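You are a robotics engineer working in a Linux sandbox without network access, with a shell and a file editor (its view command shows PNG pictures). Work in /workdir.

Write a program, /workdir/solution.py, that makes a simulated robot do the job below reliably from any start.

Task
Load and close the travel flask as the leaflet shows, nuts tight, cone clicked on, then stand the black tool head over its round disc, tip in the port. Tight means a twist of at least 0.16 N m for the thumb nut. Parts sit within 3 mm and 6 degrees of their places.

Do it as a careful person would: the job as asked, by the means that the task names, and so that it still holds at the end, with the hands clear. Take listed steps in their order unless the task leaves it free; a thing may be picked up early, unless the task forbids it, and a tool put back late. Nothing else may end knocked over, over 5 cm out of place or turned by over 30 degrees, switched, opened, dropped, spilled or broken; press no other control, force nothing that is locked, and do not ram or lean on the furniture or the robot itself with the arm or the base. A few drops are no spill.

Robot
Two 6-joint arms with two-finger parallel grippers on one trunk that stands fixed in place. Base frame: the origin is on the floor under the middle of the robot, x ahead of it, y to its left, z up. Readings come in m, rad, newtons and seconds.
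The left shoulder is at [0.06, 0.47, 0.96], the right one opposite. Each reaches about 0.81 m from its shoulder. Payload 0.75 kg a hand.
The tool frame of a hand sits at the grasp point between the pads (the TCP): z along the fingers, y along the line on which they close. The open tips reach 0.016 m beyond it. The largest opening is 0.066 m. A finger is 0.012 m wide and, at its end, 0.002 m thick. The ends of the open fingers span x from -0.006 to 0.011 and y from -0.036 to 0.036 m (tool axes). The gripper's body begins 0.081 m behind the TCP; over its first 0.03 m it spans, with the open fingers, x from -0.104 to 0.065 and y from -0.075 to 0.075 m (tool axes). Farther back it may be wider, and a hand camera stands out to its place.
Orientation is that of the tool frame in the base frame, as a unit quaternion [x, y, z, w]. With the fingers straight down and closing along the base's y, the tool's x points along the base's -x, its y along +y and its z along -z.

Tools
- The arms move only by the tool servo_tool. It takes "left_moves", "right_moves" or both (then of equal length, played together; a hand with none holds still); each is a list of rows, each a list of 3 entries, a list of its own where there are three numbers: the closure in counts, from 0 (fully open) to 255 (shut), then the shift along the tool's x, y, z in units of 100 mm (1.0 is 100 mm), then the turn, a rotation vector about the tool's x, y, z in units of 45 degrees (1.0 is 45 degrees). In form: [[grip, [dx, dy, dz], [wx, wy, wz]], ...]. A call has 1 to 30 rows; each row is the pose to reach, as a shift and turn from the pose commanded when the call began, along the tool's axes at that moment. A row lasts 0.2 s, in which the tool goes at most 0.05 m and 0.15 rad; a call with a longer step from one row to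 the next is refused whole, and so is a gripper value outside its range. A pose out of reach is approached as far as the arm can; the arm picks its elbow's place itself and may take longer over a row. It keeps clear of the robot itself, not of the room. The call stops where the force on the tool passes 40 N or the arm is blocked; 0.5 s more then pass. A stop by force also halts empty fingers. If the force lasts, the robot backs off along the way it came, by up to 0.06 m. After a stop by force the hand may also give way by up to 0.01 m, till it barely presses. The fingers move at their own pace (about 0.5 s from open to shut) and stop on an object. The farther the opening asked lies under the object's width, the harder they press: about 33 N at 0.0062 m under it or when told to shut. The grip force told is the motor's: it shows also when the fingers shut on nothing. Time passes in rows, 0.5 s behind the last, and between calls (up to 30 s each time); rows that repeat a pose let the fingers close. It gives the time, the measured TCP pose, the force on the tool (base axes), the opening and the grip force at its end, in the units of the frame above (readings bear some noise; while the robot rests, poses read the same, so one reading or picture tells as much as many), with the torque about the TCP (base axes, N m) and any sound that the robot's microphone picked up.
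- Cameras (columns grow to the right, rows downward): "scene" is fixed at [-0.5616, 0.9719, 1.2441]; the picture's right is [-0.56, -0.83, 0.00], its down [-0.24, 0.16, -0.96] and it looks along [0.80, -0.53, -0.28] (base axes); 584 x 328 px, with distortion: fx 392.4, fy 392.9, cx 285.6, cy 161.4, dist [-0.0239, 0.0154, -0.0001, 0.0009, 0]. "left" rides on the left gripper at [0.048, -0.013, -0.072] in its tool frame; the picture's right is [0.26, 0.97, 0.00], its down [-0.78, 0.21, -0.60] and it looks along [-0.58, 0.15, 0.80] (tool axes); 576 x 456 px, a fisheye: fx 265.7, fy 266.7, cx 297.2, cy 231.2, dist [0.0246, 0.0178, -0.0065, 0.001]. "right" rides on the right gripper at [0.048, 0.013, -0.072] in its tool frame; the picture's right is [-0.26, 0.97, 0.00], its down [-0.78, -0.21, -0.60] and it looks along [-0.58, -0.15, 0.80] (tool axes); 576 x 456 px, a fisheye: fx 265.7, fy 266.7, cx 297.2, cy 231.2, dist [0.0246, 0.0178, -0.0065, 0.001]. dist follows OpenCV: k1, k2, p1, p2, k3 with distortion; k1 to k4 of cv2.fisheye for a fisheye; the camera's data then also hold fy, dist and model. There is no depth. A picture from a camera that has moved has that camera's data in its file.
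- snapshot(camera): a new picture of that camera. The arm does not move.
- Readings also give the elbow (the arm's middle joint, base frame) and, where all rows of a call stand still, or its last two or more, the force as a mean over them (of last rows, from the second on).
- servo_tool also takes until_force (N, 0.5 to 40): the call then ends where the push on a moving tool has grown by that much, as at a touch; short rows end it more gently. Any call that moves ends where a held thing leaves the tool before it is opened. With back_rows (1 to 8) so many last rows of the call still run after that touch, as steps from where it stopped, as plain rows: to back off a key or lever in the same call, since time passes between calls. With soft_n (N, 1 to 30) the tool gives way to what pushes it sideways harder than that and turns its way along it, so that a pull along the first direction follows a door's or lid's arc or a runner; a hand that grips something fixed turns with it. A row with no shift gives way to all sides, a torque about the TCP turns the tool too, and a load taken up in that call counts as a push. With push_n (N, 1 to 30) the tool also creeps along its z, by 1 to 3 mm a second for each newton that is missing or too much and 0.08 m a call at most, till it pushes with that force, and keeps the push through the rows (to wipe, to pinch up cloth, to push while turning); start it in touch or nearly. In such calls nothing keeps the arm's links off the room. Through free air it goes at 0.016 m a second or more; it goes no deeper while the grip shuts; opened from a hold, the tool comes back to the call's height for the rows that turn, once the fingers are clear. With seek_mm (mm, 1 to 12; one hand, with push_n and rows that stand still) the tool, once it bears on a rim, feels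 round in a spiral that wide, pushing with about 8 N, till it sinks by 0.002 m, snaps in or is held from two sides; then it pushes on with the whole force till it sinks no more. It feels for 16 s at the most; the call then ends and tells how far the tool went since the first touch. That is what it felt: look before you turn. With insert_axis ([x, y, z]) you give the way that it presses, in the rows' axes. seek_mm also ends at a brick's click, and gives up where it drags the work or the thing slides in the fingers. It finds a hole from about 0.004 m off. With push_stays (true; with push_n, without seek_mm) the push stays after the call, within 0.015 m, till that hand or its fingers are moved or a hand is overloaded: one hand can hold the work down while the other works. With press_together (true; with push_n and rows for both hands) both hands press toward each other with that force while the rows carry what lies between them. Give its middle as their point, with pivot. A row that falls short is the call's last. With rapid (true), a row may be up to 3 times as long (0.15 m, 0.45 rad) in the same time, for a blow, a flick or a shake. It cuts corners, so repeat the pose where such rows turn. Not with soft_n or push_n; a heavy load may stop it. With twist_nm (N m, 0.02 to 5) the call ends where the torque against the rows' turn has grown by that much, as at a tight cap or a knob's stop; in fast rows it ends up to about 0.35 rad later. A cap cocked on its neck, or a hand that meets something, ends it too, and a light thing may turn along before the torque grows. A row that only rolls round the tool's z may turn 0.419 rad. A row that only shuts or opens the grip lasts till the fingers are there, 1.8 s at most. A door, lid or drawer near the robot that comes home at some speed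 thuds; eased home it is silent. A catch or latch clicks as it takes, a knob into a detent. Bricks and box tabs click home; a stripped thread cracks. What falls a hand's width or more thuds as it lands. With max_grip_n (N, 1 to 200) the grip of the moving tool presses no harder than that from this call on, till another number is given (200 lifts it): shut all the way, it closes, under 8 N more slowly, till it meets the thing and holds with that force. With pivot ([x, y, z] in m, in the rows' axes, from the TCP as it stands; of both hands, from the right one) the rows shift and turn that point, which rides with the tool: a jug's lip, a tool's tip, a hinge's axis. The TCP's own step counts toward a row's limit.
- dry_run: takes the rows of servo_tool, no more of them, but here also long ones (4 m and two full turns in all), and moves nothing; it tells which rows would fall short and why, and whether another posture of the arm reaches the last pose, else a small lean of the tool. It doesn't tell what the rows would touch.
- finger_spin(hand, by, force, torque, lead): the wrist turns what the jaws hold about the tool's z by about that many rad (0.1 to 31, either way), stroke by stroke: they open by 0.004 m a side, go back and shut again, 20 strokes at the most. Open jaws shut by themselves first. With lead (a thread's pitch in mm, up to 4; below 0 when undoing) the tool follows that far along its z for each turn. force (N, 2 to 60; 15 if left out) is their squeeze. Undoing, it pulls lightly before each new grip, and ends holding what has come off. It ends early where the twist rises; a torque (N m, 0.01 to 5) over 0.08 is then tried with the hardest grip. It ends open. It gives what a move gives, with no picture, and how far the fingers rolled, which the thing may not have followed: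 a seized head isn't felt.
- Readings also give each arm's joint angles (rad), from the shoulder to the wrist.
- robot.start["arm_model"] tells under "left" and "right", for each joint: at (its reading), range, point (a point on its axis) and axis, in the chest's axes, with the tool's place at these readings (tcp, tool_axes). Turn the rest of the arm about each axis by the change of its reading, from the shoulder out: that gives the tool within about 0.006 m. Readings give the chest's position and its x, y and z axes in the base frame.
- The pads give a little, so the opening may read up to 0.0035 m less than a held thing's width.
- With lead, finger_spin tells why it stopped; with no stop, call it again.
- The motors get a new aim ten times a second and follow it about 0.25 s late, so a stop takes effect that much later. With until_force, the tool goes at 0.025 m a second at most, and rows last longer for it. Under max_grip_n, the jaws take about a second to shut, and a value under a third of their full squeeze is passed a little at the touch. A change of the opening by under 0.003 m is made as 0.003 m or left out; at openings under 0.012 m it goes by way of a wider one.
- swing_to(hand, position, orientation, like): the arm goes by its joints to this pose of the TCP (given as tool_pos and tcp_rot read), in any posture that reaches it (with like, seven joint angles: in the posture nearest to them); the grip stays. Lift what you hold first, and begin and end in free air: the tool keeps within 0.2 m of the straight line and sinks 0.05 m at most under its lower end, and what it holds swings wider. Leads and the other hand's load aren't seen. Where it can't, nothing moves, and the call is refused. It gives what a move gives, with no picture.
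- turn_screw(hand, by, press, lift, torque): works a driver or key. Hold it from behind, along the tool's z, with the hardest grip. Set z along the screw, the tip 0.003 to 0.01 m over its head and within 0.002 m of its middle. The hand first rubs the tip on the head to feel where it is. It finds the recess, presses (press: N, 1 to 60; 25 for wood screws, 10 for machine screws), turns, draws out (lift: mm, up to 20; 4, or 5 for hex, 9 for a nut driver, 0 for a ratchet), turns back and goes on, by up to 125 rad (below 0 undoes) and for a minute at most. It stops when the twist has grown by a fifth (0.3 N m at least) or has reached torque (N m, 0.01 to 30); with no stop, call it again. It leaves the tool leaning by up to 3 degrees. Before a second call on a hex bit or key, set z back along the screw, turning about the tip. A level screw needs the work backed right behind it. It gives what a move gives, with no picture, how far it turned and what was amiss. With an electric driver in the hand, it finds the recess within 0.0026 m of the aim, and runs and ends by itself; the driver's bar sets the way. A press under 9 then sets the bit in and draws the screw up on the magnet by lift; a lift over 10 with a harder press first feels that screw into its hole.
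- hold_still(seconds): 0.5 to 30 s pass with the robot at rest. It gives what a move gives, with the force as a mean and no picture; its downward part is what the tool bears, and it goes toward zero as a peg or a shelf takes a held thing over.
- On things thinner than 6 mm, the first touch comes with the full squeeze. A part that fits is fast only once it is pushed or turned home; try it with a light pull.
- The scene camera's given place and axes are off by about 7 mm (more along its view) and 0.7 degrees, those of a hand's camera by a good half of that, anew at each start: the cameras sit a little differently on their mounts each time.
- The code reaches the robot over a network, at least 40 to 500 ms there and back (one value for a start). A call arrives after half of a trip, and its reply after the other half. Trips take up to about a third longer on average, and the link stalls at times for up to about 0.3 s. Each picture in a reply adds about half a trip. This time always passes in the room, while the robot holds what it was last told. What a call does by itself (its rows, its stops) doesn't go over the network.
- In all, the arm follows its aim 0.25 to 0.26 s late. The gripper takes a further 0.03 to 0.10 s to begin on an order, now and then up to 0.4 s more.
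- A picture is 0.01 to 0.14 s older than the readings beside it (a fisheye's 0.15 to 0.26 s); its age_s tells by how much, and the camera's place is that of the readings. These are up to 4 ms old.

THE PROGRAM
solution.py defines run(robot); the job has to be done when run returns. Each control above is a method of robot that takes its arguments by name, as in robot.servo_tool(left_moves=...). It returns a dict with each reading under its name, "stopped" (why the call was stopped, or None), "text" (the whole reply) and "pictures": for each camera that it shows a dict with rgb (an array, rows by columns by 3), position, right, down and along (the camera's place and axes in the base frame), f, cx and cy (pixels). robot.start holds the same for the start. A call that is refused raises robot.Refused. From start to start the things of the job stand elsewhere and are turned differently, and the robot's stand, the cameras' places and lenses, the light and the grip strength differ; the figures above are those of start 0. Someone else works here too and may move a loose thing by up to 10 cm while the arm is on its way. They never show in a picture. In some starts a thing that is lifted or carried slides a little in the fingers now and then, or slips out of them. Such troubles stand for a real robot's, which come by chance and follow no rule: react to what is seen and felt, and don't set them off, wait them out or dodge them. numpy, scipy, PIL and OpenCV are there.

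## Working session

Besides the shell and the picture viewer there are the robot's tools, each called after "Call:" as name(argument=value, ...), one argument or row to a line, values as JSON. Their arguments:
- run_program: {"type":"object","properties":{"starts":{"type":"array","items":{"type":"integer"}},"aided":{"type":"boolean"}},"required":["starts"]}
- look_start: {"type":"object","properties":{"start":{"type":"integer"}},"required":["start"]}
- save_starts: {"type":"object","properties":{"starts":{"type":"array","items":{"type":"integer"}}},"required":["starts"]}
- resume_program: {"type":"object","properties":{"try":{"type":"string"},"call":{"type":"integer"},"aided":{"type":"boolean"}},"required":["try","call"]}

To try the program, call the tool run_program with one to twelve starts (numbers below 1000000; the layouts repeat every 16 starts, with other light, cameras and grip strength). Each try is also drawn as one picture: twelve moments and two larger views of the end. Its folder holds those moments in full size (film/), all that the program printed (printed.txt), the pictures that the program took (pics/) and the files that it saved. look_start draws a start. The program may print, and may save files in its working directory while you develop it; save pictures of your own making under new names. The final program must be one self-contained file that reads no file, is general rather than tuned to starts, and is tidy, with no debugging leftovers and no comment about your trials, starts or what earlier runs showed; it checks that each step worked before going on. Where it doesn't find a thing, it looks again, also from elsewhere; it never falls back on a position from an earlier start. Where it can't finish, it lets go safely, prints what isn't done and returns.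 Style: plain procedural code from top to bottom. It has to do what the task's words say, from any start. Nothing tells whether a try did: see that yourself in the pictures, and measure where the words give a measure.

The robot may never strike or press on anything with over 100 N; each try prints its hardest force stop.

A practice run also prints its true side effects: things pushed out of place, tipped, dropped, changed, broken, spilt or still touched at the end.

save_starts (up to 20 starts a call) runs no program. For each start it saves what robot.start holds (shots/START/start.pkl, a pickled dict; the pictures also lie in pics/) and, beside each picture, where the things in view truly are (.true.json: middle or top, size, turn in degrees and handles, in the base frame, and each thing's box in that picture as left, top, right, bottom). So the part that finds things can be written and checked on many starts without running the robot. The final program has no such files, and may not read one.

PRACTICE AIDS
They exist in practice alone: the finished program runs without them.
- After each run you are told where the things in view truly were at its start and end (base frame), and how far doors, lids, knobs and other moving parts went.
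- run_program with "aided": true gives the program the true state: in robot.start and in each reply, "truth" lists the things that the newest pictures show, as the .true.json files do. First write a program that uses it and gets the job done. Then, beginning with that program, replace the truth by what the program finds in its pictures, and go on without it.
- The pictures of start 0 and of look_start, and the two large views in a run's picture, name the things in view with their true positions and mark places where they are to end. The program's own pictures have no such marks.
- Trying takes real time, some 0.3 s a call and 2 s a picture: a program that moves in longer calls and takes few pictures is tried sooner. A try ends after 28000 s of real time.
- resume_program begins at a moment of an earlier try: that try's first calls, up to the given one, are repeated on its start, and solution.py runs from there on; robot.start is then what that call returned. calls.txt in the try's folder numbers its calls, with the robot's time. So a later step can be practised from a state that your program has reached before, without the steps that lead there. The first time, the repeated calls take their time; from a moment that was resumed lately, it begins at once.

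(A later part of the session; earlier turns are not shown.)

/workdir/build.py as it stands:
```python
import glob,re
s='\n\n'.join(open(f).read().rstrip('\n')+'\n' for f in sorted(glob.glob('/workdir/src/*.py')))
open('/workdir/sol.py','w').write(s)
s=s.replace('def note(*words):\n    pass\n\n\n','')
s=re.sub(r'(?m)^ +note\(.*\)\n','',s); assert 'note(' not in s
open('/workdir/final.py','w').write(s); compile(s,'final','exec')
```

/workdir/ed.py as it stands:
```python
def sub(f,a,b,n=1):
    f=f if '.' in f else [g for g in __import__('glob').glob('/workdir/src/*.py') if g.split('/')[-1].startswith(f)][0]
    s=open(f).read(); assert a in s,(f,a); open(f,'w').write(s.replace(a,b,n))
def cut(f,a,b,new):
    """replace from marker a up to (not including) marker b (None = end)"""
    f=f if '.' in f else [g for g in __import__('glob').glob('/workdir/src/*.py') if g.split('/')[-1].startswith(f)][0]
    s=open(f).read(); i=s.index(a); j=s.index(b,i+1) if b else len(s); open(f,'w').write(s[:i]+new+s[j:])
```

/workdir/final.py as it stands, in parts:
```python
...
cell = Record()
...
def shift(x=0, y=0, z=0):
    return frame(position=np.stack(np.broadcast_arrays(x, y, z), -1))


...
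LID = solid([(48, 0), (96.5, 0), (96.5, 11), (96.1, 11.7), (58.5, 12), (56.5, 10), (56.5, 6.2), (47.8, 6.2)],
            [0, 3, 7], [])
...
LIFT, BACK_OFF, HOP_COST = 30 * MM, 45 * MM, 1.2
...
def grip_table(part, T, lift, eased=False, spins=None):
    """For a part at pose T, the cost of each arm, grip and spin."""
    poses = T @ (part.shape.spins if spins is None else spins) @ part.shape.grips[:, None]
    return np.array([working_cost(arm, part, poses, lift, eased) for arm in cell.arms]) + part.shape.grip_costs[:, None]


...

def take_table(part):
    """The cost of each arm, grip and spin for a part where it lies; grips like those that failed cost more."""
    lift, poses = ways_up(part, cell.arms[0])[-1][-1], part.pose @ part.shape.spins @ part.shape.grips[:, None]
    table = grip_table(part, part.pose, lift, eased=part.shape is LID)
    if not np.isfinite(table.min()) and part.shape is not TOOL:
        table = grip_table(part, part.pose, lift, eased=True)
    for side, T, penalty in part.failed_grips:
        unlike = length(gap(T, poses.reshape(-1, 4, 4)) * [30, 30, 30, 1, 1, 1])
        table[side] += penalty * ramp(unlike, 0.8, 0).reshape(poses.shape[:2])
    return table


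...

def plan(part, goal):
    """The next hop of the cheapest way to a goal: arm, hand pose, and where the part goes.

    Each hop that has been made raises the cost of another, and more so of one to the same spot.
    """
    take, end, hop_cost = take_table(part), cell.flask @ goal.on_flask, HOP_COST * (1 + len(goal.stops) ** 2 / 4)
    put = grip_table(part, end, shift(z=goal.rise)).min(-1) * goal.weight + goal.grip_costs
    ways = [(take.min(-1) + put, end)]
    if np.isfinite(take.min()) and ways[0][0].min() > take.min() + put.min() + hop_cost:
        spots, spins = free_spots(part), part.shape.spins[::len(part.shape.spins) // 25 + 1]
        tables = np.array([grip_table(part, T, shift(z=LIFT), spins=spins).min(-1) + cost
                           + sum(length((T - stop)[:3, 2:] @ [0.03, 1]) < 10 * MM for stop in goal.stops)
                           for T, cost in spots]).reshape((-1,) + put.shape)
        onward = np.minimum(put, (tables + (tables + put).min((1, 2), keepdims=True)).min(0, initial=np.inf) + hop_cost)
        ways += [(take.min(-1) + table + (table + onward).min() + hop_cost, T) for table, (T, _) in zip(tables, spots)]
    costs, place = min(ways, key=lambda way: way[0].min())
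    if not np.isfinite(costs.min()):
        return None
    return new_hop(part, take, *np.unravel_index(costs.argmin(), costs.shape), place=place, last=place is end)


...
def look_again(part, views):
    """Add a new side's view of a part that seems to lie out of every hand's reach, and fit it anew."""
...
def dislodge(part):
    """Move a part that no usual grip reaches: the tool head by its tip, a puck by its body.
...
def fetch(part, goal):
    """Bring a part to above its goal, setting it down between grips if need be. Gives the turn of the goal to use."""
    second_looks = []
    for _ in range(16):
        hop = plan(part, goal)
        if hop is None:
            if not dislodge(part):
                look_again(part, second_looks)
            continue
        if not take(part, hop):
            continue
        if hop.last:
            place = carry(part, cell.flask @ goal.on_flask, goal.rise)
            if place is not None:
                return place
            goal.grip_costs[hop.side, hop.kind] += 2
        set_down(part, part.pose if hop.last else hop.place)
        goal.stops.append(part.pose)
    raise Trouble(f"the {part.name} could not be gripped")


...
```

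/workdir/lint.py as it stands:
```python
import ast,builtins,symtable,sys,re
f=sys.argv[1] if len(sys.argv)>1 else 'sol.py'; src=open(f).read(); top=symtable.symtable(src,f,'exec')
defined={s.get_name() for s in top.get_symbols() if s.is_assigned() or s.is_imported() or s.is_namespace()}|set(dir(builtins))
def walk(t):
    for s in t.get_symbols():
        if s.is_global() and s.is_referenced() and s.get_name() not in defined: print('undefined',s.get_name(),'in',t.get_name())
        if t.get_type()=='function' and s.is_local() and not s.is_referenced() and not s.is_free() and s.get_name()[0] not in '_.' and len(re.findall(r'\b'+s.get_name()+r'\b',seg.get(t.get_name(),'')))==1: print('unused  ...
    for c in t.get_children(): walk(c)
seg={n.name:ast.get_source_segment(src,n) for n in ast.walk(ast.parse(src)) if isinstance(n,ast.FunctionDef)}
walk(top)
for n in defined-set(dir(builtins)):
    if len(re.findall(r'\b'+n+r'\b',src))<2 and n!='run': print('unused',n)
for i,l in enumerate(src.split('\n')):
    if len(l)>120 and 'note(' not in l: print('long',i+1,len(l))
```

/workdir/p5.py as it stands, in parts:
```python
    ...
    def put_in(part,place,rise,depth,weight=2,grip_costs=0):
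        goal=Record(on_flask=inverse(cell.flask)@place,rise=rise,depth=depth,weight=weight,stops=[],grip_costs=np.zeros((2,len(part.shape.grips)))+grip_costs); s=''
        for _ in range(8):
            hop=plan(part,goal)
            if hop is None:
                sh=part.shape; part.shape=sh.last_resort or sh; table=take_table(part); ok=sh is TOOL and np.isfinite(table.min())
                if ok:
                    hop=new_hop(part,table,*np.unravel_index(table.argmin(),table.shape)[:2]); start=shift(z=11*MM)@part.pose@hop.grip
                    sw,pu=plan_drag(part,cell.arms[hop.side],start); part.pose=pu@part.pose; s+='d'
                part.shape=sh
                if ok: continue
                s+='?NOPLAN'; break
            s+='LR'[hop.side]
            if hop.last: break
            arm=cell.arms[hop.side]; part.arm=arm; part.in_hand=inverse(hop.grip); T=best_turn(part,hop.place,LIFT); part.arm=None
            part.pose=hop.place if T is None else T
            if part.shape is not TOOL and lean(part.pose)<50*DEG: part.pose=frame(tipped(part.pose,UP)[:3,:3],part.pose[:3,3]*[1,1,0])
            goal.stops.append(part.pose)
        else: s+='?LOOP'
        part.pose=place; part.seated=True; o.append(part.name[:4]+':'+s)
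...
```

```bash
cd /workdir && export OMP_NUM_THREADS=1 && cp -r src src_035b && cat > /tmp/e.py <<'EOF'
from ed import *
sub('f','''def plan(part, goal):''','''def plan(part, goal, eased=False):''')
sub('f','''    put = grip_table(part, end, shift(z=goal.rise)).min(-1)''','''    put = grip_table(part, end, shift(z=goal.rise), eased).min(-1)''')
sub('f','''grip_table(part, T, shift(z=LIFT), spins=spins).min(-1) + cost''','''grip_table(part, T, shift(z=LIFT), eased, spins).min(-1) + cost''')
sub('i','''        hop = plan(part, goal)
        if hop is None:
            if not dislodge(part):
                look_again(part, second_looks)
            continue
''','''        hop = plan(part, goal)
        if hop is None and dislodge(part):
            continue
        hop = hop or plan(part, goal, eased=True)
        if hop is None:
            look_again(part, second_looks)
            continue
''')
sub('./p5.py','''                s+='?NOPLAN'; break''','''                hop=plan(part,goal,eased=True); s+='e'
                if hop is None: s+='?NOPLAN'; break''')
EOF
PYTHONPATH=. python3 /tmp/e.py && python3 build.py && python3 lint.py final.py; grep -n "class Record" -A8 final.py; grep -n "^def look_again" -A24 final.py; timeout 500 python3 p5.py .515 .13 033_start144 033_start154
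```

```text
1441:def look_again(part, views):
1442-    """Add a new side's view of a part that seems to lie out of every hand's reach, and fit it anew."""
1443-    view = len(views) < 3 and look_at((part.pose @ part.shape.middle)[:3, 3], 0.09, views)
1444-    if not view:
1445-        raise Trouble(f"no hand can bring the {part.name} to its place")
1446-    views.append(view)
1447-    if not refit(part, views):
1448-        search(part, views)
1449-
1450-
1451-def others_moved(view, but):
1452-    """Whether a picture shows that other loose parts have been moved; their new places are kept."""
1453-    moved = False
1454-    for part in cell.parts:
1455-        if part is but or part.pose is None or part.seated or length((part.pose - view.camera)[:3, 3]) > 0.25:
1456-            continue
1457-        seen, known = prospect(view, part), part.pose
1458-        if (visible(view, apply(known, part.shape.skin), seen.others).mean() > 0.8
1459-                and np.subtract(*colour_match(seen, part.shape, known)[:2]) < 0.15 and not refit(part, [view])):
1460-            part.pose = None
1461-            found = detect(part, [view], known[:2, 3] - 0.13, known[:2, 3] + 0.13)
1462-            part.pose = found.pose if believable(found) else known
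1463-            moved |= length((part.pose - known)[:2, 3]) > 10 * MM
1464-    return moved
1465-
144 teal:RL purp:RL oran:RL lid:L firs:RL [l325/0] seco:R [l110/32] disc:eReReReRRL cone:L tool:dRR
154 teal:RL purp:RL oran:RL lid:L firs:RL [l320/0] seco:L [l110/32] disc:eRRL cone:L tool:ddRR
```

```bash
cd /workdir && cat exp.py; cat n2.py; cat solution_dev.py
```

```text
from dev import *
import sol
ORIG=getattr(sol,'_orig',None) or (sol.steps,sol.set_up); sol._orig=ORIG
def run(robot):
    steps0,set_up0=ORIG
    def set_up(robot):
        if robot.start['clock']>1:
            f=open('/workdir/RESUME').read().split(); restore(f'/workdir/runs/{f[0]}/ck/{f[1]}.pkl'); cell.robot=robot
        else: set_up0(robot); cell.done=0
    def wrap(i,name,step):
        def f(*a):
            try: step(*a)
            except Exception as e: log('FAILED',name,repr(e),[x.name for x in traceback.extract_tb(e.__traceback__)][1:]); raise
            cell.done=i+1; checkpoint(name)
            if i==1:
                for p in cell.parts: log('  ',p.name,describe(p.pose),truth_of(p))
            if i==10: log('ALL DONE'); print('ALL DONE')
        return f
    sol.set_up=set_up
    import re
    m=re.search(r'start(\d+)',os.getcwd()); num=int(m.group(1)) if m else 0; mode=num//10000; log('cwd',os.getcwd())
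    keep={1:(0,1,2,3,4),2:(0,1,5,6,7,8,9),3:(0,1,5,6)}.get(mode,range(11))
    sol.steps=lambda:[(name,wrap(i,name,step),*a) for i,(name,step,*a) in enumerate(steps0()) if i in keep and i>=cell.done]
    insert0=sol.__dict__.setdefault('_insert',sol.insert); screw0=sol.__dict__.setdefault('_screw',sol.screw_down); rng=np.random.default_rng(num); dropped=set()
    def insert(part,place,depth):
        if mode in(1,2) and part.name not in dropped:
            dropped.add(part.name); arm=part.arm; T=tool_pose(arm)
            if part.shape is PUCK: d=np.r_[(cell.flask-pose_of(part))[:2,3]+rng.uniform(-35,35,2)*MM+[0,-0.01],rng.uniform(5,40)*MM]
            else: d=np.r_[rng.uniform(-15,15)*MM,rng.uniform(-25,5)*MM,rng.uniform(0,15)*MM]
            if in_reach(joints_for(arm,shift(*d)@T)): glide(arm,shift(z=d[2])@T,shift(*d)@T)
            log('TESTDROP',part.name,describe(pose_of(part))); set_opening(arm,part.shape.opening)
            raise Lost('test')
        return insert0(part,place,depth)
    sol.insert=insert
    strokes0=sol.__dict__.setdefault('_strokes',sol.make_strokes)
    def make_strokes(nut,stroke):
        arm=stroke.arm
        def rec(tag):
            n=min(D.truth['thumb nut'],key=lambda t:length(t['centre']-D.F-nut.pose[:3,3])); f=D.truth['travel flask'][0]
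            log('REC',tag,n['yaw']-f['yaw'],round(arm.q[5]/DEG,2),round(arm.aim[5]/DEG,2),D.last[arm.name+'_ft_torque'][2],D.last[arm.name+'_gripper_force'],arm.opening,f['yaw'],*((f['centre']-D.F)[:2]*1e3).round())
        rec('start'); r=strokes0(nut,stroke); rec('normal')
        for k in range(3): grip_nut(nut,stroke,True); twist(nut,stroke,0.3); rec('extra')
        set_opening(arm,NUT.opening+6*MM); roll(arm,1.3,.3); roll(arm,-.25,.05)
        for k in range(4): roll(arm,-.04,.02); rec('openback')
        squeeze(arm)
        for k in range(9): roll(arm,-.04,.02); rec('back')
        roll(arm,-.6,.05); rec('back'); roll(arm,.3,.05)
        for k in range(24): roll(arm,.04,.02); rec('fwd')
        roll(arm,-1.0,.05); rec('loose')
        for tq in (.16,.2,.3):
            order('finger_spin',hand=arm.name,by=2.0,force=30,torque=tq,lead=.8); rec(f'spin{tq}')
        lose_aim(arm); raise Trouble('test over')
    if mode==3: sol.make_strokes=make_strokes
    sol.run(robot)
import re,glob,pickle,numpy as np,sys
from dev import load
for d in sorted(sum([glob.glob(f'runs/{a}*') for a in sys.argv[1:]],[])):
    L=open(d+'/log.txt').read().split('\n'); looks=sorted(int(f[-8:-4]) for f in glob.glob(d+'/lk/*.pkl'))
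    if not looks: continue
    for name,side in (('first nut',1),('second nut',-1)):
        st=[l for l in L if ' stroke '+name in l]; end=[l for l in L if 'checkpoint' in l and name in l]
        if not st or not end: continue
        n0=int(st[0][1:].split()[0]); n1=int(end[0][1:].split()[0]); ys=[]; 
        def yaw(n):
            k=load(f'{d}/lk/{n:04d}.pkl'); t=min(k['truth']['thumb nut'],key=lambda t:np.linalg.norm(t['centre']-k['F']-[0,side*.083,.11])); f=k['truth']['travel flask'][0]
            return t['yaw']-f['yaw'],t['centre'][2]
        y0,z0=yaw(max(n for n in looks if n<=n0)); y1,z1=yaw(max(n for n in looks if n<=n1))
        tw=[re.search(r'nut \[(.*?)\] (\S+) flask \[(.*?)\] (\S+)',l) for l in L if 'twisted '+name in l]
        ys=[y0]+[float(m[2])-float(m[4]) for m in tw if m]+[y1]
        dd=[(a-b+20)%360-20 for a,b in zip(ys,ys[1:])]
        w=[float(re.search(r' w (\S+)',l)[1]) for l in L if 'twisted '+name in l]
        print(d[5:],name[:3],' '.join(st[0].split()[-4:]),'total',int(sum(dd)),'last',[int(x) for x in dd[-6:]],z0,z1,'w',np.median(w).round(4))
import sys; sys.path.insert(0,'/workdir')
from dev import run
```

```bash
cd /workdir && export OMP_NUM_THREADS=1 && cat > /tmp/e.py <<'EOF'
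from ed import *
sub('f','''def take_table(part):''','''def take_table(part, eased=False):''')
sub('f','''    table = grip_table(part, part.pose, lift, eased=part.shape is LID)''','''    table = grip_table(part, part.pose, lift, eased or part.shape is LID)''')
sub('f','''    take, end, hop_cost = take_table(part), cell.flask @ goal.on_flask, HOP_COST * (1 + len(goal.stops) ** 2 / 4)
''','''    take, end = take_table(part, eased), cell.flask @ goal.on_flask
    hop_cost = HOP_COST * (1 + len(goal.stops) ** 2 / 4)
''')
EOF
PYTHONPATH=. python3 /tmp/e.py && python3 build.py && python3 lint.py final.py; grep -n "^Record\|import" final.py; timeout 500 python3 p5.py .515 .13 033_start144 033_start154
```

```text
7:from contextlib import suppress
8:from types import SimpleNamespace as Record
10:import cv2
11:import numpy as np
12:from scipy.spatial.transform import Rotation
144 teal:RL purp:RL oran:RL lid:L firs:RL [l325/0] seco:R [l110/32] disc:eReL cone:L tool:dRR
154 teal:RL purp:RL oran:RL lid:L firs:RL [l320/0] seco:L [l110/32] disc:eRRL cone:L tool:ddRR
```

```bash
cd /workdir && cp solution_dev.py solution.py
```

```text
(no output)
```

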